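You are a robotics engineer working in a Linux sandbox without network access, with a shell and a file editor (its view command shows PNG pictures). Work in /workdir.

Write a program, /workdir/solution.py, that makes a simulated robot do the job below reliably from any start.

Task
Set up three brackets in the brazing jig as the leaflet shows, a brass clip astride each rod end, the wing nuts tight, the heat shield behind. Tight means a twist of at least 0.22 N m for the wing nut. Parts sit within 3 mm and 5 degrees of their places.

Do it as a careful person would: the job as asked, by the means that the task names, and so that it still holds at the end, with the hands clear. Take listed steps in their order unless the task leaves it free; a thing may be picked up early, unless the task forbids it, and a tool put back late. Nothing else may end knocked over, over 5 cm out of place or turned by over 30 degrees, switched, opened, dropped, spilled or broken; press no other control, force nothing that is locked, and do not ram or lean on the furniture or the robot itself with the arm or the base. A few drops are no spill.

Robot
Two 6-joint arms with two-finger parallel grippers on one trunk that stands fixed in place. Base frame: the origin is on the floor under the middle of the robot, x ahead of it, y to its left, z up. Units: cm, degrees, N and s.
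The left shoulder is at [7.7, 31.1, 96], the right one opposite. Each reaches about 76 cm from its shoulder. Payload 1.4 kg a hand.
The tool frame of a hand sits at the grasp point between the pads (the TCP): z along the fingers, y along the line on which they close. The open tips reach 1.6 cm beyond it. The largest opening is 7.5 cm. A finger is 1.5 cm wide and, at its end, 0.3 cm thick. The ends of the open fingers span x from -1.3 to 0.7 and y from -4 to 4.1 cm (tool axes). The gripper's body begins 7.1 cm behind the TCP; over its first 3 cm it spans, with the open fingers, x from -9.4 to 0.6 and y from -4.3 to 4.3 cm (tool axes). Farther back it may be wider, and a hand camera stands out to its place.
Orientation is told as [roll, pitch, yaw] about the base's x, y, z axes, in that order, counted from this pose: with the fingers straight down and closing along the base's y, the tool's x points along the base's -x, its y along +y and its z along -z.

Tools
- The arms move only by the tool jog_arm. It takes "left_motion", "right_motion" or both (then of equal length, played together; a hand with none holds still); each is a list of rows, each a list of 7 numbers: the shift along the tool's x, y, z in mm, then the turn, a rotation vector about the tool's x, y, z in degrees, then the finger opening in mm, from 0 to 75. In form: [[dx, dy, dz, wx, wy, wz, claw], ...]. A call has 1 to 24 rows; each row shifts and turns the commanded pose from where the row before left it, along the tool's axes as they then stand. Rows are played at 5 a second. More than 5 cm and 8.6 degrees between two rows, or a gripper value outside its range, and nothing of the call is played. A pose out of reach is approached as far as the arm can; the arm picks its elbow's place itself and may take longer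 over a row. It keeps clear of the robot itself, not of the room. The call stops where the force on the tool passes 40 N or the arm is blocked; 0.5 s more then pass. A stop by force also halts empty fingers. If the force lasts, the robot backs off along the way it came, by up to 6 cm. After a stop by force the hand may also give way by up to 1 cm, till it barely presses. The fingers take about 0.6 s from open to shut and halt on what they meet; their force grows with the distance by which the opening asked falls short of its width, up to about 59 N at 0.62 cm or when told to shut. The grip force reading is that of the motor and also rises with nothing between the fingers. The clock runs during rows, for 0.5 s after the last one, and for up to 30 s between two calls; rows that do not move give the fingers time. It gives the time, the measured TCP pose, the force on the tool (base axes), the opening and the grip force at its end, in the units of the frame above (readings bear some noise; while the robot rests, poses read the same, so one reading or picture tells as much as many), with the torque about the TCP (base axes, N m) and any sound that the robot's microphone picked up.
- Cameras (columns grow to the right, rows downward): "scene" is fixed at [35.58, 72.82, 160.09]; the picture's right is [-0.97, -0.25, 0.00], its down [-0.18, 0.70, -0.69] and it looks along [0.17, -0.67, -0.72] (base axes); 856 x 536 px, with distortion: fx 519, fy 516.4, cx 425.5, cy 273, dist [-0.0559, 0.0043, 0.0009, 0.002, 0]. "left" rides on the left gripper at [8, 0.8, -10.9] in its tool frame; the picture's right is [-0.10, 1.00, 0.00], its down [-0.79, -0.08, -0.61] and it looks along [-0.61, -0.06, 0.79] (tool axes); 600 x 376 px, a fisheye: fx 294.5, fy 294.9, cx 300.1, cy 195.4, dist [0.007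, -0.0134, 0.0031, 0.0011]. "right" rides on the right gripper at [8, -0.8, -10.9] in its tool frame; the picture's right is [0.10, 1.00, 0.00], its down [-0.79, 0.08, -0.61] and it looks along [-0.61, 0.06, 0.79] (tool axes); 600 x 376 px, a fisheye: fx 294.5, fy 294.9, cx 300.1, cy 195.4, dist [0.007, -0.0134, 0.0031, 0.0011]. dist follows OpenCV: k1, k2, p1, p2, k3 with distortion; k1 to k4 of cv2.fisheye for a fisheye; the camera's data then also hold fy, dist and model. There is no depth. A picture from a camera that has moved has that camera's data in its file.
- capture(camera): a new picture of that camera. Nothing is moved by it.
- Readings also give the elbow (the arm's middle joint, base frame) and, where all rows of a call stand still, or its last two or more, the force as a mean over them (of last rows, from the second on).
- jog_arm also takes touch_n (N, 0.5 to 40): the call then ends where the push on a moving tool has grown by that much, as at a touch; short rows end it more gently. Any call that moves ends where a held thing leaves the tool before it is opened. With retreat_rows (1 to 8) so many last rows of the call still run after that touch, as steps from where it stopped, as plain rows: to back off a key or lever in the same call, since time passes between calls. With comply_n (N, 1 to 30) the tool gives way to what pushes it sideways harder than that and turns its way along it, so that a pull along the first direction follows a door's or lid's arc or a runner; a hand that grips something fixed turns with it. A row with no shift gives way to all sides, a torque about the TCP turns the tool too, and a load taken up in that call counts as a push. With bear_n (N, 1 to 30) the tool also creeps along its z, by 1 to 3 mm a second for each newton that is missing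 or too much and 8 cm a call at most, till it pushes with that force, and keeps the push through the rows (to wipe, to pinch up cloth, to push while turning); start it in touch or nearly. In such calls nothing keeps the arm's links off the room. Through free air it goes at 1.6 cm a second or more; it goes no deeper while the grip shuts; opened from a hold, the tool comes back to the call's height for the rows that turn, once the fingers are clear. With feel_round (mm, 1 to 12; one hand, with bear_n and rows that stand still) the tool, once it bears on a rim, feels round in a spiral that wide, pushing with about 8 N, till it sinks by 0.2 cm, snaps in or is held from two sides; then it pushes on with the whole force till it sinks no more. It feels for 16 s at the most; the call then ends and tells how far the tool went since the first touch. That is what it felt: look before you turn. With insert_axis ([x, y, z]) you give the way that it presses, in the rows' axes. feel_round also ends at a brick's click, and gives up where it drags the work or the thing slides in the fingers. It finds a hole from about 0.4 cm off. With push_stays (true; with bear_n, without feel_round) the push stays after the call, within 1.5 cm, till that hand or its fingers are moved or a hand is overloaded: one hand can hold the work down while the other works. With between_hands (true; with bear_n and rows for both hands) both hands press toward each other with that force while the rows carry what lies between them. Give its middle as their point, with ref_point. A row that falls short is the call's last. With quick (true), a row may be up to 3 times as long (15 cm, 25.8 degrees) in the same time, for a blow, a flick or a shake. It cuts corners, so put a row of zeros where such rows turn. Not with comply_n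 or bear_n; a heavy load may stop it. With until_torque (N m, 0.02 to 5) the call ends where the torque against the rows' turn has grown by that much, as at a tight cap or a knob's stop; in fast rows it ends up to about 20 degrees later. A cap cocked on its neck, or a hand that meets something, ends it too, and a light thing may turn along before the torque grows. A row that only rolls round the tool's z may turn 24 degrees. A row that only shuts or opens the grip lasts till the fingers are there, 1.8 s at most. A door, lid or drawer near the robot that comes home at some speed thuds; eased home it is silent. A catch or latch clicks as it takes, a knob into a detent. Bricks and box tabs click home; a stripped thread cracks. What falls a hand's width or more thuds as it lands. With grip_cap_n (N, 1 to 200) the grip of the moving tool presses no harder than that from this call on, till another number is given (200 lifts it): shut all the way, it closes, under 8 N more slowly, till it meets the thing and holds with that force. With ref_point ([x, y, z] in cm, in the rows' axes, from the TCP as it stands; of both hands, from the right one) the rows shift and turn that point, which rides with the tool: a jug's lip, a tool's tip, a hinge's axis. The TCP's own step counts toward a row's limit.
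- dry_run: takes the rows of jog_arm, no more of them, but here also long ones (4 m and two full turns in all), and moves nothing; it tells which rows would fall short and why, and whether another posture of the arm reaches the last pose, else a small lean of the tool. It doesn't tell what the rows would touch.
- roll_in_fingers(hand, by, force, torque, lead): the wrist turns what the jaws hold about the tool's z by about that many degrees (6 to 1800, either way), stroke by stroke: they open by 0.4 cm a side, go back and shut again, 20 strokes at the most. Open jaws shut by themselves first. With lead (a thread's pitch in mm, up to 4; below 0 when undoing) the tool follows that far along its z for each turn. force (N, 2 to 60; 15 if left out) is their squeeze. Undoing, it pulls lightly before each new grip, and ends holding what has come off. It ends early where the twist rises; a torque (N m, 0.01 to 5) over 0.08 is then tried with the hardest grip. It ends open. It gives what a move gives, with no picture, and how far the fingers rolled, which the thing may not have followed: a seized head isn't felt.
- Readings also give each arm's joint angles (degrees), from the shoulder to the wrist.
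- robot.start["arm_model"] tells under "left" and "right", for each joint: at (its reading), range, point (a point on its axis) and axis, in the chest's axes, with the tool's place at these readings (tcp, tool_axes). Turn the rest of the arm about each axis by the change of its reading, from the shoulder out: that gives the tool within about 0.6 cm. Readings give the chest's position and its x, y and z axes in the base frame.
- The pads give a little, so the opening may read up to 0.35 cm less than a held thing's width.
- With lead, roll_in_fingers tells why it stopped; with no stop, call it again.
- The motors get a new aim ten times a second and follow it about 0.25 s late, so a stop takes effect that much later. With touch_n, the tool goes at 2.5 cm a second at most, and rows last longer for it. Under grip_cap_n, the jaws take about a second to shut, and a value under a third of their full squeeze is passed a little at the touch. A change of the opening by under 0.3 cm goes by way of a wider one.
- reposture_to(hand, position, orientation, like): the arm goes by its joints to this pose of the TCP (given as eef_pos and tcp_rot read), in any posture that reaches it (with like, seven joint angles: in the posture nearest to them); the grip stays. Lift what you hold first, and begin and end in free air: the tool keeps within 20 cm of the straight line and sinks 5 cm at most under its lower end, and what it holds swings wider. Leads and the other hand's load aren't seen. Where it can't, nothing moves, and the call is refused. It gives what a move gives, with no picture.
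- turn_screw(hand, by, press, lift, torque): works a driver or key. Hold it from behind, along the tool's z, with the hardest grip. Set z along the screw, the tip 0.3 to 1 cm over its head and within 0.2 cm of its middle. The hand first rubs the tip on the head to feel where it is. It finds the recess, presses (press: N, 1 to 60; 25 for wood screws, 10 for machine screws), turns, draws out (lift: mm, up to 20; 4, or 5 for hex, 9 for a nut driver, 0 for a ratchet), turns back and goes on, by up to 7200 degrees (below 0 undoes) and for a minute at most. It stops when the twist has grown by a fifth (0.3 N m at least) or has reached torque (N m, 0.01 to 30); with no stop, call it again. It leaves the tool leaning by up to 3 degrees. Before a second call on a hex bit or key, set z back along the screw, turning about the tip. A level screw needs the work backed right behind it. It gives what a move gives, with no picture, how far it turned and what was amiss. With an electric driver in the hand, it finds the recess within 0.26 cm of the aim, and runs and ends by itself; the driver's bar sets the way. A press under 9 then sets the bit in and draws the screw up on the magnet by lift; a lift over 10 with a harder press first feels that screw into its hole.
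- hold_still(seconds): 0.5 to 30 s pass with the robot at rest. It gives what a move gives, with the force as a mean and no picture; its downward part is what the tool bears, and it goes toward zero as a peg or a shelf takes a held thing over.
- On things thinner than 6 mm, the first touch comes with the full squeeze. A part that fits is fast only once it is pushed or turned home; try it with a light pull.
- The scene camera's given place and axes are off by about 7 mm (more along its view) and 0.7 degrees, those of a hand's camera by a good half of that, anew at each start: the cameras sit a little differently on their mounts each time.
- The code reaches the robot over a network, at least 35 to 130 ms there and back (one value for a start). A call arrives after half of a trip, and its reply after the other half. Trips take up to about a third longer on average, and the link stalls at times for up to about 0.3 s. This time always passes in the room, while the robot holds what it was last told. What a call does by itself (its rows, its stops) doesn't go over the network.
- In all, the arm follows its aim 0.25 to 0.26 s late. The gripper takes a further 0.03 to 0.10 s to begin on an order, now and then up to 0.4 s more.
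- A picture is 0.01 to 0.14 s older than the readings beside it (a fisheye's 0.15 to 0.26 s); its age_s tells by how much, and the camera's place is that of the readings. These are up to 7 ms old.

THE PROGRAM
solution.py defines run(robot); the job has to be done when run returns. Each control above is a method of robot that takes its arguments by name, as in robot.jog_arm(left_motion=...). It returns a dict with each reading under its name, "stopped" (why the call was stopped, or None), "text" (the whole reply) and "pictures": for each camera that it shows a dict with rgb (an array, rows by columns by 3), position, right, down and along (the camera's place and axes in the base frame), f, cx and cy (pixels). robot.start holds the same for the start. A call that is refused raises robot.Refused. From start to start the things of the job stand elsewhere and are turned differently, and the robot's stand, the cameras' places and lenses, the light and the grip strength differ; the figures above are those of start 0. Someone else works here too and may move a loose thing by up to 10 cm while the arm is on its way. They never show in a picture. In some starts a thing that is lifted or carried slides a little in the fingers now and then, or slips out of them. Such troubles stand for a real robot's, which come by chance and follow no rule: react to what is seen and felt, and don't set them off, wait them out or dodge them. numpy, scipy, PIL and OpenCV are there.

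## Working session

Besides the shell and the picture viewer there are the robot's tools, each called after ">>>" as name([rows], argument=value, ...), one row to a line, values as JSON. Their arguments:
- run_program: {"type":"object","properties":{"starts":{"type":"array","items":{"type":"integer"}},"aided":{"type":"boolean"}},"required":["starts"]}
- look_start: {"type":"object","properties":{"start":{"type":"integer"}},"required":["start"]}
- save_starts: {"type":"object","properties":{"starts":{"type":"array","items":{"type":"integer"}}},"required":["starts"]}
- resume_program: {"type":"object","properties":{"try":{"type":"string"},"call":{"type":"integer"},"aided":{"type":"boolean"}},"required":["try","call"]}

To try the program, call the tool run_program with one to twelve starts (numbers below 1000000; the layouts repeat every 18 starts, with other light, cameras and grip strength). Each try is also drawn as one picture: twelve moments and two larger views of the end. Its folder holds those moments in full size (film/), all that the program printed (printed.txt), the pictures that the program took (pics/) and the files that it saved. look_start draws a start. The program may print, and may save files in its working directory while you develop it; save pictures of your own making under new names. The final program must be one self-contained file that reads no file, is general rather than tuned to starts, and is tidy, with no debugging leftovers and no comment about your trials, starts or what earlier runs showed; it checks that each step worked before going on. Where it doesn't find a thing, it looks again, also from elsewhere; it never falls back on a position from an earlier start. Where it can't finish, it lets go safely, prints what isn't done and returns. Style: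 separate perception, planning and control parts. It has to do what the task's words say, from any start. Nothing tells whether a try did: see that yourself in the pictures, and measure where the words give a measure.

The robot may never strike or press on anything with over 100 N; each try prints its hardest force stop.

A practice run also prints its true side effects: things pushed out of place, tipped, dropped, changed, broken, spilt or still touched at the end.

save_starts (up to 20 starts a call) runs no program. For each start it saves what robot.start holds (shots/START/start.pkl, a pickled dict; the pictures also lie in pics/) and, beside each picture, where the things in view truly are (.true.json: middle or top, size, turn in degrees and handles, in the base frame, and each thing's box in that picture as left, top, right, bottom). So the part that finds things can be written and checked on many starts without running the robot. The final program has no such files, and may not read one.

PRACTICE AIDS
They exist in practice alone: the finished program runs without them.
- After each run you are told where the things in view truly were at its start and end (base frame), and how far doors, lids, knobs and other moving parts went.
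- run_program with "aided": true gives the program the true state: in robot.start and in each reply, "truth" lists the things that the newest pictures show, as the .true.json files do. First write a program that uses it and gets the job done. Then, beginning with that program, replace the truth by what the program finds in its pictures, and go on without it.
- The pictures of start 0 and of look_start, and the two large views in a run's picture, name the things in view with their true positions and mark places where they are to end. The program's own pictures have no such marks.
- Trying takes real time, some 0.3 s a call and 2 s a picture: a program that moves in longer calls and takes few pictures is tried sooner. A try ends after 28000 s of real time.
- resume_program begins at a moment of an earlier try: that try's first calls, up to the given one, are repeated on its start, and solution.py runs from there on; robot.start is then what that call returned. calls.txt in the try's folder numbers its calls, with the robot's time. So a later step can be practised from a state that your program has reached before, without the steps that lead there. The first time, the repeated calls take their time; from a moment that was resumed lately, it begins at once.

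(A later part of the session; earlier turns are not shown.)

```bash
cd /workdir; ls; wc -l src/*.py; cat build.sh; cat devlog.py; cat x3.py; nproc
```

```text
__pycache__
anyfit.py
ba0.py
bak
build.sh
cal.pkl
cams0.pkl
ctl.pkl
dev.py
devlog.py
e1.py
e2.py
e3.py
e4.py
ed.py
fing.pkl
fing.py
jig1.pkl
jig2.py
jig3.pkl
jig3.py
jigfit.py
jigs.pkl
k0.py
k1.py
kin.py
kin2.py
kin3.py
leaf.py
lib0.py
mkstate.py
mont.py
notes.py
partfit.py
partfit2.py
parts.py
pf.pkl
pf2.pkl
pics
rp.py
runs
shots
sim0.py
solution.py
src
start0
t.py
t1.py
t10.py
t11.py
t2.py
t3.py
t4.py
t5.py
t6.py
t7.py
t8.py
t9.py
v
x1.py
x2.py
x3.py
x4.py
x5.py
  225 src/a_geometry.py
  186 src/b_models.py
  248 src/c_vision.py
  165 src/d_belief.py
  310 src/e_world.py
  246 src/f_planning.py
  147 src/g_control.py
  212 src/h_job.py
 1739 total
#!/bin/bash
# build.sh x1.py : dev build;  build.sh : final build
cd /workdir
if [ -n "$1" ]; then cat src/[a-z]_*.py > solution.py; echo >> solution.py; echo "def run_job(robot): return _job(robot)
_job = globals().get('run')" >> solution.py; cat "$@" devlog.py >> solution.py; else cat src/[a-z]_*.py > solution.py; fi
python3 -m py_compile solution.py && wc -l solution.py


import pickle, time, traceback
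np.set_printoptions(precision=2, suppress=True, linewidth=200)
class Logged:
    def __init__(s, robot):
        s._r, s.start, s.Refused = robot, robot.start, robot.Refused
        s.log = [('start', {}, s.thin(robot.start))]
    def thin(s, r):
        r = dict(r)
        if r.get('pictures'): r['pictures'] = {k: {a: b for a, b in v.items() if a != 'rgb'} for k, v in r['pictures'].items()}
        return r
    def __getattr__(s, n):
        def f(**k):
            if len(s.log) > globals().get('MAXCALLS', 1e9): raise SystemError('enough')
            r = getattr(s._r, n)(**k); s.log.append((n, k, s.thin(r))); return r
        return f
NOTES, STATES, BASE = [], {}, [0]
def note(*a):
    NOTES.append((len(ROBOT.log) - 1, a))
def _ids(robot):
    ids = {id(v): ('shape', k) for k, v in SHAPES.items()}; ids[id(robot)] = ('robot', 0)
    ids.update({id(v): ('class', k) for k, v in globals().items() if isinstance(v, type) and k[0].isupper() and k != 'Rotation'})
    return ids
def dumps(J):
    import io, copyreg
    f = io.BytesIO(); ids = _ids(J.arms['left'].robot)
    class P(pickle.Pickler):
        def persistent_id(s, o): return ids.get(id(o))
    for a in J.arms.values(): a.reply = a.reply and {k: v for k, v in a.reply.items() if k != 'pictures'}
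    P(f).dump(J); return f.getvalue()
def save(J):
    if 'ROBOT' in globals(): STATES[BASE[0] + len(ROBOT.log) - 1] = dumps(J); note('saved', BASE[0] + len(ROBOT.log) - 1)
def restore(robot, run, call):
    import io, glob
    class U(pickle.Unpickler):
        def persistent_load(s, p): return SHAPES[p[1]] if p[0] == 'shape' else robot if p[0] == 'robot' else globals()[p[1]]
    BASE[0] = call
    return U(io.BytesIO(pickle.load(open(glob.glob('/workdir/runs/' + run + '/states.pkl')[0], 'rb'))[call])).load()
def truth(name, near):
    T = [t for l in ROBOT.log[-1:] for t in l[2].get('truth', []) if name in t['name']]
    T = min(T, key=lambda t: np.linalg.norm(np.array(t['centre']) - near), default=None)
    return T and np.array([*T['centre'], T['yaw'], T['tilt']], float)
def run(robot):
    global ROBOT
    ROBOT = Logged(robot); t = time.time(); c = time.process_time()
    try: main(ROBOT)
    except SystemError: pass
    except Exception: traceback.print_exc(limit=-4)
    pickle.dump((ROBOT.log, NOTES), open('log.pkl', 'wb')); pickle.dump(STATES, open('states.pkl', 'wb'))
    print('real %.0f cpu %.0f calls %d' % (time.time() - t, time.process_time() - c, len(ROBOT.log)))
def main(robot):
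    J=Job(robot);J.scout.survey()
    for t in J.world.things: note('found',t.kind,t.centre,yaw_of(t.pose),np.array(t.merits))
    for kind in ('sheet','rod','clip','strap'):
        for i in range(KINDS[kind][0]):
            try: J.fill(kind,i)
            except Trouble as e: print(kind,i,e);break
    for a in J.arms.values(): a.park()
2
```

```bash
cd /workdir; cat src/a_geometry.py src/b_models.py
```

```text
import collections
import copy
import functools
import itertools
import math

import cv2
import numpy as np
from scipy.optimize import linprog
from scipy.spatial import ConvexHull
from scipy.spatial.transform import Rotation

# =============================================================================
# Geometry (cm and degrees; a pose is a 4 x 4 matrix)
# =============================================================================

X, Y, Z = np.eye(3)


def rot(axis, degrees):
    """Rotation matrix about a unit axis."""
    x, y, z = axis
    k = np.array([[0, -z, y], [z, 0, -x], [-y, x, 0]], float)
    angle = math.radians(degrees)
    return np.eye(3) + math.sin(angle) * k + (1 - math.cos(angle)) * k @ k


def pose(place=(0, 0, 0), turn=None):
    out = np.eye(4)
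    out[:3, 3] = place
    if turn is not None:
        out[:3, :3] = turn
    return out


def flat_pose(x, y, z, yaw=0.0):
    return pose((x, y, z), rot(Z, yaw))


def inverse(a):
    return pose(-a[:3, :3].T @ a[:3, 3], a[:3, :3].T)


def carry(a, points):
    """The points of a frame, seen from the frame in which it has the pose a."""
    return np.asarray(points, float) @ a[:3, :3].T + a[:3, 3]


def shifted(a, shift):
    return pose(a[:3, 3] + shift, a[:3, :3])


def turned(a, turn, pivot):
    """The pose a after a turn about a point, both given in the outer frame."""
    return pose(pivot + turn @ (a[:3, 3] - pivot), turn @ a[:3, :3])


def step_pose(step):
    """Pose from a shift and a rotation vector in degrees."""
    angle = np.linalg.norm(step[3:])
    return pose(step[:3], rot(np.asarray(step[3:]) / angle, angle) if angle > 1e-9 else None)


def pose_step(a):
    return np.r_[a[:3, 3], Rotation.from_matrix(a[:3, :3]).as_rotvec(degrees=True)]


def adjoint(a):
    """Takes a small step in the axes of a pose to the same motion in the axes of the outer frame."""
    out = np.zeros((6, 6))
    out[:3, :3] = out[3:, 3:] = a[:3, :3]
    out[:3, 3:] = np.radians(np.cross(a[:3, 3], a[:3, :3].T).T)
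    return out


def between(a, b, share):
    """The pose at a share of the straight way from a to b."""
    return a @ step_pose(pose_step(inverse(a) @ b) * share)


def distance(a, b):
    return float(np.linalg.norm(a[:3, 3] - b[:3, 3]))


def angle_between(a, b):
    return math.degrees(math.acos(np.clip((np.trace(a[:3, :3].T @ b[:3, :3]) - 1) / 2, -1, 1)))


def yaw_of(a):
    return math.degrees(math.atan2(a[1, 0], a[0, 0]))


def tilt_of(a):
    return math.degrees(math.acos(np.clip(a[2, 2], -1, 1)))


def wrap(degrees, period=360.0):
    return (degrees + period / 2) % period - period / 2


def unit(v):
    v = np.asarray(v, float)
    return v / np.maximum(np.linalg.norm(v, axis=-1, keepdims=True), 1e-12)


def box(xs, ys, zs):
    return np.array(list(itertools.product(xs, ys, zs)), float)


def grid(spans, step):
    """Shifts that fill a box with the given half widths."""
    return box(*(np.arange(-round(span / step), round(span / step) + 1) * step for span in spans))


def prism(outline, low, high):
    return np.array([(x, y, z) for z in (low, high) for x, y in outline], float)


def arc(x, y, radius, first=0.0, last=360.0, count=25):
    angles = np.radians(np.linspace(first, last, count))
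    return np.c_[x + radius * np.cos(angles), y + radius * np.sin(angles)]


def lathe(x, y, profile):
    """Points of a round upright body; the profile lists (radius, height)."""
    return np.array([(u, v, z) for radius, z in profile for u, v in arc(x, y, radius)[:-1]])


class Shape:
    """A rigid body made of convex pieces, with points along the edges that a camera may see."""

    def __init__(self, spacing=0.25):
        self.spacing = spacing
        self.pieces = []
        self._edges = []

    def add(self, points, shade=0, edges=True, keep=None, crease=32.0):
        """Add a convex piece. shade is -1 if it is darker than what lies round it."""
        hull = ConvexHull(points)
        corners = hull.points[hull.vertices]
        middle = (corners.min(0) + corners.max(0)) / 2
        planes = hull.equations[np.unique(hull.equations.round(5), axis=0, return_index=True)[1]]
        self.pieces.append((planes, middle, np.linalg.norm(corners - middle, axis=1).max(), corners))
        for face, (triangle, neighbours) in enumerate(zip(hull.simplices, hull.neighbors)):
            for k, other in enumerate(neighbours):
                one, two = hull.equations[face, :3], hull.equations[other, :3]
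                if edges and other > face and one @ two < 0.9999:
                    a, b = hull.points[np.delete(triangle, k)]
                    if keep is None or keep(a, b):
                        self._edges.append((a, b, one, two, one @ two < math.cos(math.radians(crease)), shade))
        return self

    def mark(self, line, normal):
        """Add a line that lies on a face, such as the rim of a hole."""
        normal = np.array(normal, float)
        self._edges += [(a, b, normal, normal, True, 0) for a, b in zip(line, line[1:])]
        return self

    def samples(self):
        """Points, tangents, the two faces' normals, whether sharp, shade and length of edge."""
        rows = []
        for a, b, one, two, sharp, shade in self._edges:
            length = np.linalg.norm(b - a)
            count = max(1, round(length / self.spacing))
            for share in (np.arange(count) + 0.5) / count:
                rows.append((a + share * (b - a), (b - a) / length, one, two, sharp, shade, length / count))
        return [np.array(column) for column in zip(*rows)]

    def corners(self):
        return np.concatenate([piece[3] for piece in self.pieces])

    def middle(self):
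        return (self.corners.min(0) + self.corners.max(0)) / 2

    def radius(self):
        return np.linalg.norm(self.corners - self.middle, axis=1).max()

    def balls(self):
        """The middles and radii of the pieces."""
        return np.array([piece[1] for piece in self.pieces]), np.array([piece[2] for piece in self.pieces])

    def hides(self, eye, points, slack=0.03):
        """Which of the points the body hides from the eye (all in its own frame)."""
        hidden = np.zeros(len(points), bool)
        lengths = np.linalg.norm(points - eye, axis=1)
        rays = (points - eye) / lengths[:, None]
        middles, radii = self.balls
        along = rays @ (middles - eye).T
        close = (((middles - eye) ** 2).sum(1) - along ** 2 < radii ** 2) & (along - radii < lengths[:, None])
        for index in np.flatnonzero(close.any(0)):
            planes, near = self.pieces[index][0], np.flatnonzero(close[:, index] & ~hidden)
            height = planes[:, :3] @ eye + planes[:, 3] + slack
            slope = rays[near] @ planes[:, :3].T
            reach = -height / np.where(np.abs(slope) < 1e-9, 1e-9, slope)
            enter = np.where(slope < -1e-9, reach, 0).max(1)
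            leave = np.where(slope >= -1e-9, reach, np.inf).min(1)
            hidden[near] = enter < np.minimum(leave, lengths[near] + 5 * min(slack, 0))
        return hidden

    def gap(self, points):
        """About how far each point lies outside the body; below zero inside."""
        gaps = np.full(len(points), np.inf)
        for planes, _, _, _ in self.pieces:
            gaps = np.minimum(gaps, (points @ planes[:, :3].T + planes[:, 3]).max(1))
        return gaps

    def columns(self, where, cell):
        """For each piece at a pose: the cells of a level grid that it covers, and its bottom and top there."""
        for planes, _, _, corners in self.pieces:
            corners, planes = carry(where, corners)[:, :2] / cell, planes @ inverse(where)
            low, high = np.ceil(corners.min(0)).astype(int), np.floor(corners.max(0)).astype(int)
            cells = np.mgrid[low[0]:high[0] + 1, low[1]:high[1] + 1].reshape(2, -1).T
            under = planes[:, 2] < -1e-6
            heights = -(cell * cells @ planes[:, :2].T + planes[:, 3]) / np.where(under, planes[:, 2], planes[:, 2] + 2e-6)
            bottom, top = heights[:, under].max(1), heights[:, ~under].min(1)
            yield cells[top > bottom], bottom[top > bottom], top[top > bottom]

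    def underside(self, where, cell=0.1):
        """Points of the body's lower faces at a pose."""
        return np.concatenate([np.c_[cells * cell, bottom] for cells, bottom, _ in self.columns(where, cell)])


# =============================================================================
# Models: the things of the job, the hand and the arm
# =============================================================================

TABLE = 74.0
BOARD = 74.9
JIG_TOP = 81.2
STATIONS = (11.5, 0.0, -11.5)
STUD_TOP = 3.7
FORK_X = 9.0
NEAREST = 17.0
IN_HOLDERS = flat_pose(13.0, 0, 0)


def ring(x, y, radius, z):
    return np.c_[arc(x, y, radius, count=17), np.full(17, z)]


def tube(a, b, radius):
    side = unit(np.cross(b - a, Z))
    section = arc(0, 0, radius, count=17)[:-1] @ np.array([side, Z])
    return np.r_[a + section, b + section]


def jig_shape():
    shape = Shape(0.3)
    shape.add(box((-10.78, 10.78), (-16.97, 16.97), (-0.8, 0)), keep=lambda a, b: min(a[2], b[2]) > -0.1)
    shape.add(box((-11.1, 11.1), (-17.5, 17.5), (TABLE - JIG_TOP, -0.8)), edges=False)
    shape.add(box((-10.5, 10.5), (-20.0, 20.0), (TABLE - JIG_TOP, TABLE - JIG_TOP + 0.6)), edges=False)
    for y in STATIONS:
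        shape.add(box((-7.97, -4.4), (y - 2.97, y + 4.17), (0, 0.76)))
        shape.add(box((-1.55, 6.4), (y - 2.57, y + 2.57), (0, 0.98)))
        shape.add([(u, v, z) for radius, z in ((2.02, 0.98), (2.02, 1.35), (1.88, 1.51))
                   for u, v in (*arc(3.02, y, radius, -90, 90, 13), (-1.55, y + radius), (-1.55, y - radius))], crease=60)
        shape.add(lathe(0, y, [(0.36, 1.51), (0.36, STUD_TOP - 0.08), (0.28, STUD_TOP)]), crease=80)
        for u, v, low, high in ((-7.38, 3.4, 0.76, 1.62), (-7.38, -0.8, 0.76, 1.62), (6.11, 0, 0.98, 2.1)):
            shape.add(lathe(u, y + v, [(0.27, low), (0.27, low + 0.58), (0.06, high)]), crease=80)
    for side in (1, -1):
        for face in (1, -1):
            shape.add([(FORK_X + face * x, side * y, z) for y in (9.42, 11.61)
                       for x, z in ((0.69, 0), (1.0, 0), (0.69, 2.1), (1.02, 2.74))], shade=-1, crease=170)
        shape.add(box((FORK_X - 1, FORK_X + 1), (side * 11.61, side * 11.84), (0, 1.93)), shade=-1, crease=170)
    return shape


def sheet_shape():
    shape = Shape().add(prism([(2.41, 4.9), (-2.41, 4.9), (-2.41, -3.16), (2.41, -4.93)], 0, 0.2), crease=170)
    return shape.mark(ring(-1.19, 3.47, 0.34, 0.2), Z).mark(ring(-1.19, -0.74, 0.34, 0.2), Z)


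def rod_shape():
    shape = Shape()
    bend = np.c_[arc(3.13, 0, 2.42, -90, 90, 11), np.full(11, 0.3)]
    for end in bend[[0, -1]]:
        shape.add(tube(end - 8.95 * X, end, 0.3), keep=lambda a, b: min(a[0], b[0]) < 0, crease=170)
    for a, b in zip(bend, bend[1:]):
        shape.add(tube(a, b, 0.3), keep=lambda p, q: np.linalg.norm(p - q) > 0.3, crease=170)
    return shape


def clip_shape():
    shape = Shape(0.12)
    for side in (1, -1):
        shape.add(box((-0.6, 0.6), (side * 0.36, side * 0.5), (0, 0.68)), keep=lambda a, b: min(a[2], b[2]) < 0.1)
    top = [(x, side * y, z) for x in (-0.6, 0.6) for side in (1, -1) for y, z in ((0.5, 0.68), (0.465, 0.78), (0.38, 0.82))]
    return shape.add(top, keep=lambda a, b: max(a[2], b[2]) > 0.7 or abs(a[1] - b[1]) > 0.1, crease=80)


def strap_shape():
    shape = Shape(0.2).add(box((-1, 1), (-3.19, 3.19), (0.39, 1.38)),
                           keep=lambda a, b: max(a[2], b[2]) > 1 or abs(a[1] - b[1]) > 1)
    for side in (1, -1):
        shape.add(box((-1, 1), (side * 2.82, side * 3.19), (0, 0.39)), keep=lambda a, b: min(a[2], b[2]) < 0.1)
    return shape.mark(ring(0, 0, 0.46, 1.38), Z).mark(ring(0, 0, 0.46, 0.39), -Z)


def nut_shape():
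    shape = Shape(0.15).add(lathe(0, 0, [(0.85, 0), (0.85, 1.03)])).mark(ring(0, 0, 0.34, 1.03), Z)
    wing = ((0.75, 0.1), (1.91, 1.19), (1.91, 1.76), (1.73, 2.04), (1.1, 2.04), (0.57, 1.03))
    for side in (1, -1):
        shape.add([(side * x, y, z) for y in (-0.19, 0.19) for x, z in wing], crease=170)
    return shape


def board_shape(blocks):
    shape = Shape(0.5).add(box((-16, 16), (-12, 12), (-0.8, 0)))
    for xs, ys, height in blocks:
        shape.add(box(xs, ys, (0, height)))
    return shape


def finger_shape(side):
    """One finger, with its pad in the plane y = 0 of the tool frame."""
    tip = box((-0.79, 0.58), (0.06 * side, 0.3 * side), (1.6,))
    knee, root = ([(far, 0.06 * side, z), (near, 0.06 * side, z), (near, thick * side, z), (far / 2, thick * side * 0.55, z)]
                  for far, near, thick, z in ((-2.7, 0.67, 0.77, -1.29), (-4.54, 0.7, 2.0, -4.3)))
    shape = Shape(0.2)
    for points in (np.r_[tip, knee], np.r_[knee, root]):
        shape.add(points, shade=-1, keep=lambda a, b: abs(a[2] - b[2]) > 0.01 or a[2] > 1, crease=170)
    return shape.add(np.r_[root, box((-7.5, 0.8), (0, 3.0 * side), (-7.1,))], edges=False)


SHAPES = {
    "jig": jig_shape(), "sheet": sheet_shape(), "rod": rod_shape(), "clip": clip_shape(),
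    "strap": strap_shape(), "nut": nut_shape(),
    "shield": Shape(0.4).add(box((-0.6, 0.6), (-11.5, 11.5), (0, 7.6))),
    "sheet board": board_shape([((13 + face * 0.65, 13 + face * 1.68), (y - 1.12, y + 1.12), 1.83)
                                for face in (1, -1) for y in (8, -8)]),
    "rod board": board_shape([((x - 0.48, x + 0.48), (-11.4, 11.4), 1.0) for x in (11.15, 2.5)]),
    "pedestal": Shape().add(box((-1.24, 1.24), (-3.57, 3.57), (-0.9, 0)), edges=False),
}
# Per part: how many, the period of its turn about the upright, and the ways in which it can lie.
UPRIGHT = np.eye(3)
KINDS = {
    "sheet": (3, 360, [UPRIGHT, rot(X, 180)]),
    "rod": (3, 360, [UPRIGHT]),
    "clip": (6, 180, [UPRIGHT, rot(X, 90), rot(Y, 90), rot(X, 180)]),
    "strap": (3, 180, [UPRIGHT, rot(Y, 90), rot(Y, 180)]),
    "nut": (3, 180, [UPRIGHT, rot(X, 180), rot(X, 110)]),
    "shield": (1, 180, [UPRIGHT, rot(Y, 90)]),
}
FINGERS = {side: finger_shape(side) for side in (1, -1)}
PALM = Shape().add(box((-9.4, 0.9), (-4.6, 4.6), (-16.0, -6.6)), edges=False)


def hand_bodies(tool, opening):
    return [(FINGERS[side], tool @ pose((0, side * opening / 2, 0))) for side in (1, -1)] + [(PALM, tool)]


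DOWN = np.diag([-1.0, 1.0, -1.0])
SHOULDERS = {"left": np.array([6.0, 30.0, 96.0]), "right": np.array([6.0, -30.0, 96.0])}
UPPER_ARM, FOREARM, ELBOW_BEND = 26.4, math.hypot(24.5, 6.0), math.degrees(math.atan2(6.0, 24.5))
WRIST_LINK, TOOL_OFFSET = 7.4, np.array([4.4, 0.0, 16.63])
JOINT_LIMITS = np.array([[-100, -40, 0, -88, -84, -118], [100, 100, 165, 88, 84, 118]])


def leaning(azimuth, tilt):
    """The tool's axes when its fingers lean from straight down toward an azimuth."""
    return rot(Z, azimuth) @ rot(Y, -tilt) @ DOWN


def links(joints):
    """The frames of shoulder, elbow, the two wrist joints and tool, seen from the arm's foot."""
    frames = [pose(turn=rot(Z, joints[0])) @ pose((2, 0, 0), rot(Y, joints[1]))]
    frames.append(frames[-1] @ pose((0, 0, UPPER_ARM), rot(Y, joints[2])))
    frames.append(frames[-1] @ pose((-6.0, 0, 24.5), rot(Y, joints[3])))
    frames.append(frames[-1] @ pose((0, 0, WRIST_LINK), rot(X, -joints[4]) @ rot(Z, joints[5])))
    return frames + [frames[-1] @ pose(TOOL_OFFSET)]


def tool_pose(joints):
    return links(joints)[-1]


def joint_twists(joints):
    """For each joint a column: the step, seen from the arm's foot, by which one degree moves the tool."""
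    shoulder, elbow, wrist, flange, _ = links(joints)
    points = np.array([np.zeros(3)] + [frame[:3, 3] for frame in (shoulder, elbow, wrist, flange, flange)])
    axes = np.array([Z, shoulder[:3, 1], elbow[:3, 1], wrist[:3, 1], -wrist[:3, 0], flange[:3, 2]])
    return np.c_[np.radians(np.cross(points, axes)), axes].T


def solve_joints(tools):
    """Joint angles for one tool pose or many, and how far the arm is from being stretched out."""
    turn = tools[..., :3, :3]
    wrist = tools[..., :3, 3] - turn @ TOOL_OFFSET
    swing = np.arctan2(wrist[..., 1], wrist[..., 0])
    c, s = np.cos(swing)[..., None], np.sin(swing)[..., None]
    out, across, up = c * turn[..., 0, :] + s * turn[..., 1, :], c * turn[..., 1, :] - s * turn[..., 0, :], turn[..., 2, :]
    pitch = np.arctan2(out[..., 2], up[..., 2]) % math.tau
    radius = np.hypot(wrist[..., 0], wrist[..., 1]) - 2 - WRIST_LINK * np.sin(pitch)
    height = wrist[..., 2] - WRIST_LINK * np.cos(pitch)
    reach = np.hypot(radius, height)
    elbow = np.arccos(np.clip((reach ** 2 - UPPER_ARM ** 2 - FOREARM ** 2) / (2 * UPPER_ARM * FOREARM), -1, 1))
    lift = np.arctan2(radius, height) - np.arctan2(FOREARM * np.sin(elbow), UPPER_ARM + FOREARM * np.cos(elbow))
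    elbow = elbow + math.radians(ELBOW_BEND)
    joints = [swing, lift, elbow, pitch - lift - elbow, np.arcsin(np.clip(across[..., 2], -1, 1)),
              np.arctan2(across[..., 0], across[..., 1])]
    return np.degrees(np.stack(joints, -1)), UPPER_ARM + FOREARM - reach


def room_to_limits(joints, slack):
    """Degrees to the nearest limit of a joint, below zero beyond it; 1 cm short of the stretched arm counts as 6."""
    return np.minimum(np.minimum(joints - JOINT_LIMITS[0], JOINT_LIMITS[1] - joints).min(-1), 6 * slack - 2)
```

```bash
cd /workdir; cat src/c_vision.py src/d_belief.py
```

```text
# =============================================================================
# Perception: pictures, and fitting the edges of known shapes to them
# =============================================================================

class Picture:
    """One camera picture with its lens."""

    DIRECTIONS = 8

    def __init__(self, data):
        self.rgb = np.asarray(data["rgb"], np.float32)
        self.focal = np.array([data["f"], data.get("fy", data["f"])], float)
        self.centre = np.array([data["cx"], data["cy"]], float)
        self.dist = np.asarray(data.get("dist", np.zeros(5)), float)
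        self.fisheye = data.get("model") == "fisheye"
        axes = Rotation.from_matrix(np.array([data["right"], data["down"], data["along"]], float).T)
        self.told = pose(data["position"], axes.as_matrix())
        self.size = np.array(self.rgb.shape[1::-1])
        self.rgb *= 170.0 / max(np.percentile(self.rgb.max(2), 90), 30.0)
        self.smooth = cv2.GaussianBlur(self.rgb, (0, 0), 0.6)
        self.slopes = [cv2.Sobel(self.smooth, cv2.CV_32F, *order, scale=0.125) for order in ((1, 0), (0, 1))]
        self._ridges = {}

    def pixels(self, points):
        """Where points of the camera's frame show."""
        x, y, z = np.moveaxis(points, -1, 0)
        k = self.dist.tolist()
        if self.fisheye:
            radius = np.maximum(np.hypot(x, y), 1e-9)
            angle = np.arctan2(radius, z)
            a = angle * angle
            scale = angle * (1 + a * (k[0] + a * (k[1] + a * (k[2] + a * k[3])))) / radius
            return np.stack([x * scale, y * scale], -1) * self.focal + self.centre
        x, y = x / np.maximum(z, 1e-3), y / np.maximum(z, 1e-3)
        a = np.minimum(x * x + y * y, 2.0)
        scale = 1 + a * (k[0] + a * (k[1] + a * k[4]))
        return np.stack([x * scale + 2 * k[2] * x * y + k[3] * (a + 2 * x * x),
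                         y * scale + 2 * k[3] * x * y + k[2] * (a + 2 * y * y)], -1) * self.focal + self.centre

    def covers(self, pixels, margin=3.0):
        inside = ((pixels > margin) & (pixels < self.size - 1 - margin)).all(-1)
        if self.fisheye:
            inside &= np.linalg.norm(pixels - self.centre, axis=-1) < 1.0 * self.focal[0] - margin
        return inside

    @staticmethod
    def sample(image, pixels):
        maps = pixels.astype(np.float32)
        return cv2.remap(image, maps[..., 0], maps[..., 1], cv2.INTER_LINEAR, borderMode=cv2.BORDER_REPLICATE)

    def without(self, strokes):
        """The picture with its edges wiped out along some strokes (pairs of pixels)."""
        mask, rest = np.ones(self.rgb.shape[:2], np.uint8), copy.copy(self)
        cv2.polylines(mask, list(np.rint(strokes).astype(np.int32)), False, 0, 3)
        rest.slopes, rest._ridges = [slope * mask[..., None] for slope in self.slopes], {}
        return rest

    def ridges(self, blur):
        """For each of some directions, how much of an edge across it lies near each pixel."""
        if not self._ridges:
            light = cv2.GaussianBlur(self.smooth.mean(2), (0, 0), 2.0) + 40.0
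            gx, gy = self.slopes
            xx, xy, yy = (cv2.transform(a * b, np.ones((1, 3))) for a, b in ((gx, gx), (gx, gy), (gy, gy)))
            blind = ~self.covers(np.moveaxis(np.indices(self.size[::-1])[::-1], 0, -1))
            self._ridges[0] = []
            for angle in np.arange(self.DIRECTIONS) * math.pi / self.DIRECTIONS:
                c, s = math.cos(angle), math.sin(angle)
                across = np.maximum(c * c * xx + 2 * c * s * xy + s * s * yy, 0)
                edge = np.maximum(np.sqrt(across) - 1.5 * np.sqrt(np.maximum(xx + yy - across, 0)), 0) / light
                edge = edge / (edge + 0.06)
                edge[blind] = 0
                self._ridges[0].append(edge - 0.7 * cv2.blur(edge, (25, 25)))
        if blur not in self._ridges:
            self._ridges[blur] = np.array([cv2.GaussianBlur(edge, (0, 0), blur) for edge in self._ridges[0]])
        return self._ridges[blur]


class Outline:
    """The edge points of some bodies that a picture should show.

    bodies and screens list (shape, pose) in a frame of the caller's choice, and camera is the
    camera's pose in that frame. Screens only hide things; share tells how much of the outline is
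    in view. A step is a shift of the bodies and a turn about the middle of the points.
    """

    def __init__(self, picture, camera, bodies, screens=()):
        self.picture, self.view = picture, inverse(camera)
        eye = camera[:3, 3]
        columns = []
        for shape, where in bodies:
            points, tangents, one, two, sharp, shade, length = shape.samples
            to_eye = unit(carry(inverse(where), eye) - points)
            faces = np.c_[(one * to_eye).sum(1), (two * to_eye).sum(1)]
            rim = (faces > 0).sum(1) == 1
            seen = rim | (sharp & (faces.min(1) > 0.08))
            turn = where[:3, :3].T
            columns.append((carry(where, points[seen]), tangents[seen] @ turn, (one + two)[seen] @ turn,
                            (shade * rim)[seen], length[seen]))
        columns = [np.concatenate(column) for column in zip(*columns)]
        ahead = carry(self.view, columns[0])
        keep = np.flatnonzero(picture.covers(picture.pixels(ahead)) & (ahead[:, 2] > 1))
        shares = [len(keep) / len(ahead)]
        for group, slack in ((bodies, 0.03), (screens, -0.05)):
            before = max(len(keep), 1)
            for shape, where in group:
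                back = inverse(where)
                keep = keep[~shape.hides(carry(back, eye), carry(back, columns[0][keep]), slack)]
            shares.append(len(keep) / before)
        self.share = shares[0] * shares[2]
        self.points, self.tangents, self.outward, self.shade, self.lengths = (column[keep] for column in columns)
        self.middle = self.points.mean(0) if len(keep) else np.zeros(3)
        self.place(np.zeros(6))

    def motion(self, step):
        """A step as a change of pose."""
        return pose(self.middle) @ step_pose(step) @ pose(-self.middle)

    def place(self, step):
        """Find the points' pixels and normals after a step, and how a further step moves them."""
        view = self.view @ self.motion(step)
        ahead = carry(view, self.points)
        self.pixels = self.picture.pixels(ahead)
        slopes = (self.picture.pixels(ahead[:, None] + 0.01 * view[:3, :3].T) - self.pixels[:, None]) / 0.01
        along, out = (np.einsum("nk,nkp->np", vectors, slopes) for vectors in (self.tangents, self.outward))
        self.normals = unit(along)[:, ::-1] * (1, -1)
        self.normals *= np.where((self.normals * out).sum(1) < 0, -1, 1)[:, None]
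        self.strokes = self.pixels[:, None] + (along * self.lengths[:, None])[:, None] * [[-0.5], [0.5]]
        self.weights = np.minimum(np.linalg.norm(along, axis=1) * self.lengths / 4.0, 1.0)
        self.size = self.weights.sum()
        pull = np.einsum("nkp,np->nk", slopes, self.normals)
        self.rows = np.c_[pull, np.radians(np.cross(self.points - self.middle, pull))]

    def measure(self, span):
        """How far along its normal each point finds an edge (pixels), and how clear that is (0 to 1)."""
        picture = self.picture
        steps = np.arange(-math.ceil(span) - 1, math.ceil(span) + 1.1, 0.5)
        spots = self.pixels[:, None] + steps[:, None] * self.normals[:, None]
        gx, gy = (picture.sample(s, spots) for s in picture.slopes)
        nx, ny = self.normals[:, 0, None, None], self.normals[:, 1, None, None]
        across, along = gx * nx + gy * ny, gy * nx - gx * ny
        strength = np.linalg.norm(across, axis=2)
        light = picture.sample(picture.smooth, spots).mean(2) + 40.0
        clear = np.maximum(strength - np.linalg.norm(along, axis=2), 0) / light
        clear[across.sum(2) * self.shade[:, None] > 0] = 0
        clear = clear / (clear + 0.05)
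        peak = (strength[:, 1:-1] >= strength[:, :-2]) & (strength[:, 1:-1] > strength[:, 2:])
        merit = peak * clear[:, 1:-1] * np.exp(-0.5 * (steps[1:-1] / (0.6 * span)) ** 2)
        rows, best = np.arange(len(spots)), merit.argmax(1) + 1
        before, at, after = (strength[rows, best + k] for k in (-1, 0, 1))
        offsets = steps[best] + 0.25 * np.clip((before - after) / np.minimum(before - 2 * at + after, -1e-6), -1, 1)
        return offsets, clear[rows, best] * (merit.max(1) > 0)

    def support(self):
        """For each point, how well the picture bears it out (0 to 1)."""
        offsets, clear = self.measure(2.5)
        return np.minimum(clear / 0.5, 1) * np.exp(-0.5 * offsets ** 2)

    def match(self, steps, blur, most=100):
        """How well the picture's edges match after each of many steps, or of many plain shifts."""
        picture, turn = self.picture, self.view[:3, :3]
        chosen = np.searchsorted(np.cumsum(self.weights) / self.size, (np.arange(most) + 0.5) / most)
        angles = np.arctan2(self.normals[chosen, 1], self.normals[chosen, 0])
        layers = np.round(angles / math.pi * picture.DIRECTIONS).astype(int) % picture.DIRECTIONS
        arms = (self.points[chosen] - self.middle).astype(np.float32)
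        maps, scores = picture.ridges(blur), []
        for part in np.array_split(steps, 1 + len(steps) // 1000):
            turns = turn @ Rotation.from_rotvec(part[:, 3:], degrees=True).as_matrix() if part.shape[1] > 3 else turn[None]
            points = arms @ turns.transpose(0, 2, 1).astype(np.float32)
            points = points + carry(self.view, self.middle + part[:, :3]).astype(np.float32)[:, None]
            spots = np.clip(np.rint(picture.pixels(points)), 0, picture.size - 1).astype(int)
            scores.append(maps[layers, spots[..., 1], spots[..., 0]].mean(1))
        return np.concatenate(scores)

    def guesses(self, spread, count):
        """Some distinct steps that match well, given the covariance of the step."""
        moves = np.sqrt(self.weights / self.size)[:, None] * self.rows
        metric = moves.T @ moves
        doubt = math.sqrt(np.trace(metric @ spread))
        if doubt < 1.0 or not count:
            return []
        blurs = (4.0, 4.0, 2.0, 2.0, 1.0) if doubt > 6 and self.size > 40 else (2.0, 2.0, 1.0, 1.0)
        random = np.random.default_rng(0)
        normal = random.normal(size=(int(np.clip(60 * doubt ** 2, 300, 5000)), 6))
        steps = 1.3 * normal @ np.linalg.cholesky(spread + 1e-9 * np.eye(6)).T
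        scores = self.match(steps, blurs[0], 60) - 0.001 * (normal ** 2).sum(1)
        # What is still in doubt once the outline is placed to within a few pixels.
        rest = spread - spread @ np.linalg.solve(metric @ spread + (2 * blurs[0]) ** 2 * np.eye(6), metric @ spread)
        found = []
        for _ in range(count if doubt > 3 else 1):
            step, cloud = steps[scores.argmax()], (rest + rest.T) / 2
            scores[np.einsum("ni,ij,nj->n", steps - step, metric, steps - step) < (2 * blurs[0]) ** 2] = -np.inf
            for blur in blurs:
                tries = np.r_[[step], random.multivariate_normal(step, cloud, 200)]
                best = tries[np.argsort(-self.match(tries, blur, 80))[:16]]
                step, cloud = best.mean(0), 0.8 * np.cov(best.T) + 0.2 * cloud
            found.append(step)
        return found


class Fit:
    """Where a picture shows some bodies that were expected, within a covariance, at their given poses.

    motion takes them from there to where they are seen. information and pull tell, for steps
    about the anchor, how firmly the picture holds them there and which way it still draws them.
    """

    EDGE_NOISE = 0.6
    MODEL_NOISE = 0.02

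    def __init__(self, picture, camera, bodies, screens, spread, motion):
        back = inverse(motion)
        self.outline = outline = Outline(picture, back @ camera, bodies, [(s, back @ w) for s, w in screens])
        self.support = self.merit = 0.0
        if outline.size < 4:
            return
        self.anchor = pose(outline.middle)
        to_anchor = adjoint(inverse(self.anchor))
        spread = to_anchor @ spread @ to_anchor.T
        expected, step = pose_step(inverse(self.anchor) @ back @ self.anchor), np.zeros(6)
        for span in (4.0, 3.0, 3.0, 2.0, 2.0):
            offsets, clear = outline.measure(span)
            weights = outline.weights * clear / (1 + (offsets / (0.3 * span)) ** 2) ** 2 / self.EDGE_NOISE ** 2
            held = outline.rows.T @ (outline.rows * weights[:, None])
            pull = outline.rows.T @ (weights * offsets) + held @ step
            strain = np.linalg.solve(np.eye(6) + held @ spread, pull - held @ expected)
            step = expected + spread @ strain
            outline.place(step)
        extent = math.sqrt(((outline.points - outline.middle) ** 2).sum(1).mean())
        floor = np.repeat((self.MODEL_NOISE, math.degrees(self.MODEL_NOISE / extent)), 3) ** 2
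        soften = np.linalg.inv(np.eye(6) + held * floor)
        self.motion = motion @ outline.motion(step)
        self.information, self.pull = soften @ held, soften @ (pull - held @ step)
        self.surprise = float(strain @ spread @ strain)
        self.support = float(outline.support() @ outline.weights / outline.size)
        self.merit = self.support - 0.004 * self.surprise


def best_fit(picture, camera, bodies, screens, spread, guesses=3):
    """The best Fit from the expected pose and from some guesses; None if too little is in view."""
    outline = Outline(picture, camera, bodies, screens)
    if outline.size < 6:
        return None
    to_middle = adjoint(pose(-outline.middle))
    steps = [np.zeros(6)] + outline.guesses(to_middle @ spread @ to_middle.T, guesses)
    fits = [Fit(picture, camera, bodies, screens, spread, outline.motion(step)) for step in steps]
    return max(fits, key=lambda fit: fit.merit)


# =============================================================================
# Perception: one Kalman filter over the errors of the arms, the cameras and the things
# =============================================================================

def spread_of(shift, turn):
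    """Covariance of a step, from standard deviations (one or three each) of its shift and turn."""
    return np.diag(np.r_[np.broadcast_to(shift, 3), np.broadcast_to(turn, 3)].astype(float) ** 2)


class Belief:
    """The joint covariance of the errors of all frames."""

    def __init__(self):
        self.frames = []
        self.cov = np.zeros((0, 0))

    def join(self, frame):
        self.frames.append(frame)
        self.cov = np.pad(self.cov, (0, 6))
        return slice(len(self.cov) - 6, len(self.cov))

    def learn(self, frame, anchor, observer, seen, information, pull=np.zeros(6)):
        """Take in that an anchor on a frame has the pose seen in the frame of an observer."""
        total = np.zeros(len(self.cov))
        for _ in range(3):
            back = inverse(frame.pose @ anchor)
            rows = adjoint(back) @ (frame.twists() - observer.twists())
            gain = np.linalg.solve(np.eye(6) + rows @ self.cov @ rows.T @ information, rows @ self.cov).T
            miss = pose_step(back @ observer.pose @ seen)
            change = gain @ (information @ (miss + rows @ total) + pull) - total
            total += change
            for other in self.frames:
                other.correct(change[other.span])
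            if np.abs(change).max() < 0.3:
                break
        self.cov -= gain @ information @ rows @ self.cov
        self.cov = (self.cov + self.cov.T) / 2


class Frame:
    """An uncertain pose in a parent frame; its error is a step in its own axes."""

    def __init__(self, belief, parent, local, spread):
        self.belief, self.parent, self.local = belief, parent, local
        self.span = belief.join(self)
        belief.cov[self.span, self.span] = spread

    @property
    def pose(self):
        return self.local if self.parent is None else self.parent.pose @ self.local

    def correct(self, step):
        if step.any():
            self.local = self.local @ step_pose(step)

    def own_twists(self):
        return adjoint(self.pose)

    def twists(self):
        """How each error of the belief moves this frame, as a step in the base frame."""
        rows = np.zeros((6, len(self.belief.cov))) if self.parent is None else self.parent.twists()
        rows[:, self.span] = self.own_twists()
        return rows

    def spread(self, observer):
        """The covariance of this frame's pose against another's, in its own axes."""
        rows = adjoint(inverse(self.pose)) @ (self.twists() - observer.twists())
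        return rows @ self.belief.cov @ rows.T

    def loosen(self, spread, axes=None, keep=1.0):
        """Allow for a chance motion, given about a pose of the base frame; keep is what stays of the old error."""
        to_own = np.eye(6) if axes is None else adjoint(inverse(self.pose) @ axes)
        self.belief.cov[self.span] *= keep
        self.belief.cov[:, self.span] *= keep
        self.belief.cov[self.span, self.span] += to_own @ spread @ to_own.T

    def turn_axes(self, turn):
        """Give the frame other axes."""
        rows, cov = adjoint(inverse(turn)), self.belief.cov
        cov[self.span] = rows @ cov[self.span]
        cov[:, self.span] = cov[:, self.span] @ rows.T
        self.local = self.local @ turn

    def attach(self, parent):
        """Ride on another frame from now on."""
        rows, cov = adjoint(inverse(self.pose)) @ (self.twists() - parent.twists()), self.belief.cov
        cov[self.span] = rows @ cov
        cov[:, self.span] = cov @ rows.T
        self.local, self.parent = inverse(parent.pose) @ self.pose, parent

    def pin(self, where, spread, observer, axes=None):
        """Take in that the frame is at a pose, within a covariance about some axes, against an observer."""
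        axes = where if axes is None else axes
        self.belief.learn(self, inverse(where) @ axes, observer, inverse(observer.pose) @ axes, np.linalg.inv(spread))


class Joints(Frame):
    """The tool as the joint readings give it; its errors are the offsets of those readings."""

    def __init__(self, belief, base):
        super().__init__(belief, base, None, np.diag([0.5, 0.7, 0.7, 3.5, 3.5, 3.5]) ** 2)
        self.readings, self.offsets = np.zeros(6), np.zeros(6)
        self.correct(np.zeros(6))

    def correct(self, step):
        self.offsets = self.offsets + step
        self.local = tool_pose(self.readings + self.offsets)

    def own_twists(self):
        return adjoint(self.parent.pose) @ joint_twists(self.readings + self.offsets)


class Thing(Frame):
    """A part or a fixture."""

    def __init__(self, belief, parent, kind, local, spread):
        super().__init__(belief, parent, local, spread)
        self.kind, self.shape = kind, SHAPES[kind]
        self.seat, self.merits = None, []

    @property
    def centre(self):
        return carry(self.pose, self.shape.middle)

    @property
    def body(self):
        return self.shape, self.pose


class Hand:
    """What is believed of one arm: where its tool and camera truly are at given readings."""

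    PLAY = spread_of(0.08, 0.22)

    def __init__(self, belief, floor, side, start):
        self.side = side
        self.base = Frame(belief, floor, pose(SHOULDERS[side]), spread_of((1.5, 1.5, 1.0), (0.4, 0.4, 0.8)))
        self.joints = Joints(belief, self.base)
        self.tool = Frame(belief, self.joints, np.eye(4), self.PLAY)
        self.take(start)
        mount = inverse(self.tool.pose) @ Picture(start["pictures"][side]).told
        self.camera = Frame(belief, self.tool, mount, spread_of(0.45, 0.45))

    def take(self, reply):
        """Take the readings of a reply. The play of the joints changes as they move."""
        turn = Rotation.from_euler("xyz", reply[self.side + "_tcp_rot"], degrees=True).as_matrix() @ DOWN
        readings = solve_joints(pose(reply[self.side + "_eef_pos"] - SHOULDERS[self.side], turn))[0]
        moved = np.linalg.norm(readings - self.joints.readings)
        keep = math.exp(-moved / 15.0 - min(moved, 0.5) / 10.0)
        self.tool.local = step_pose(keep * pose_step(self.tool.local))
        self.tool.loosen((1 - keep ** 2) * self.PLAY, keep=keep)
        self.joints.readings = readings
        self.joints.correct(np.zeros(6))
        self.opening = reply[self.side + "_gripper_width"]

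    def tool_at(self, readings):
        return self.base.pose @ tool_pose(readings + self.joints.offsets) @ self.tool.local

    def readings_for(self, tools):
        """The readings at which the tool truly has a pose (or many), and the room left to the arm's limits."""
        joints, slack = solve_joints(inverse(self.base.pose) @ tools @ inverse(self.tool.local))
        readings = joints - self.joints.offsets
        return readings, room_to_limits(readings, slack)
```

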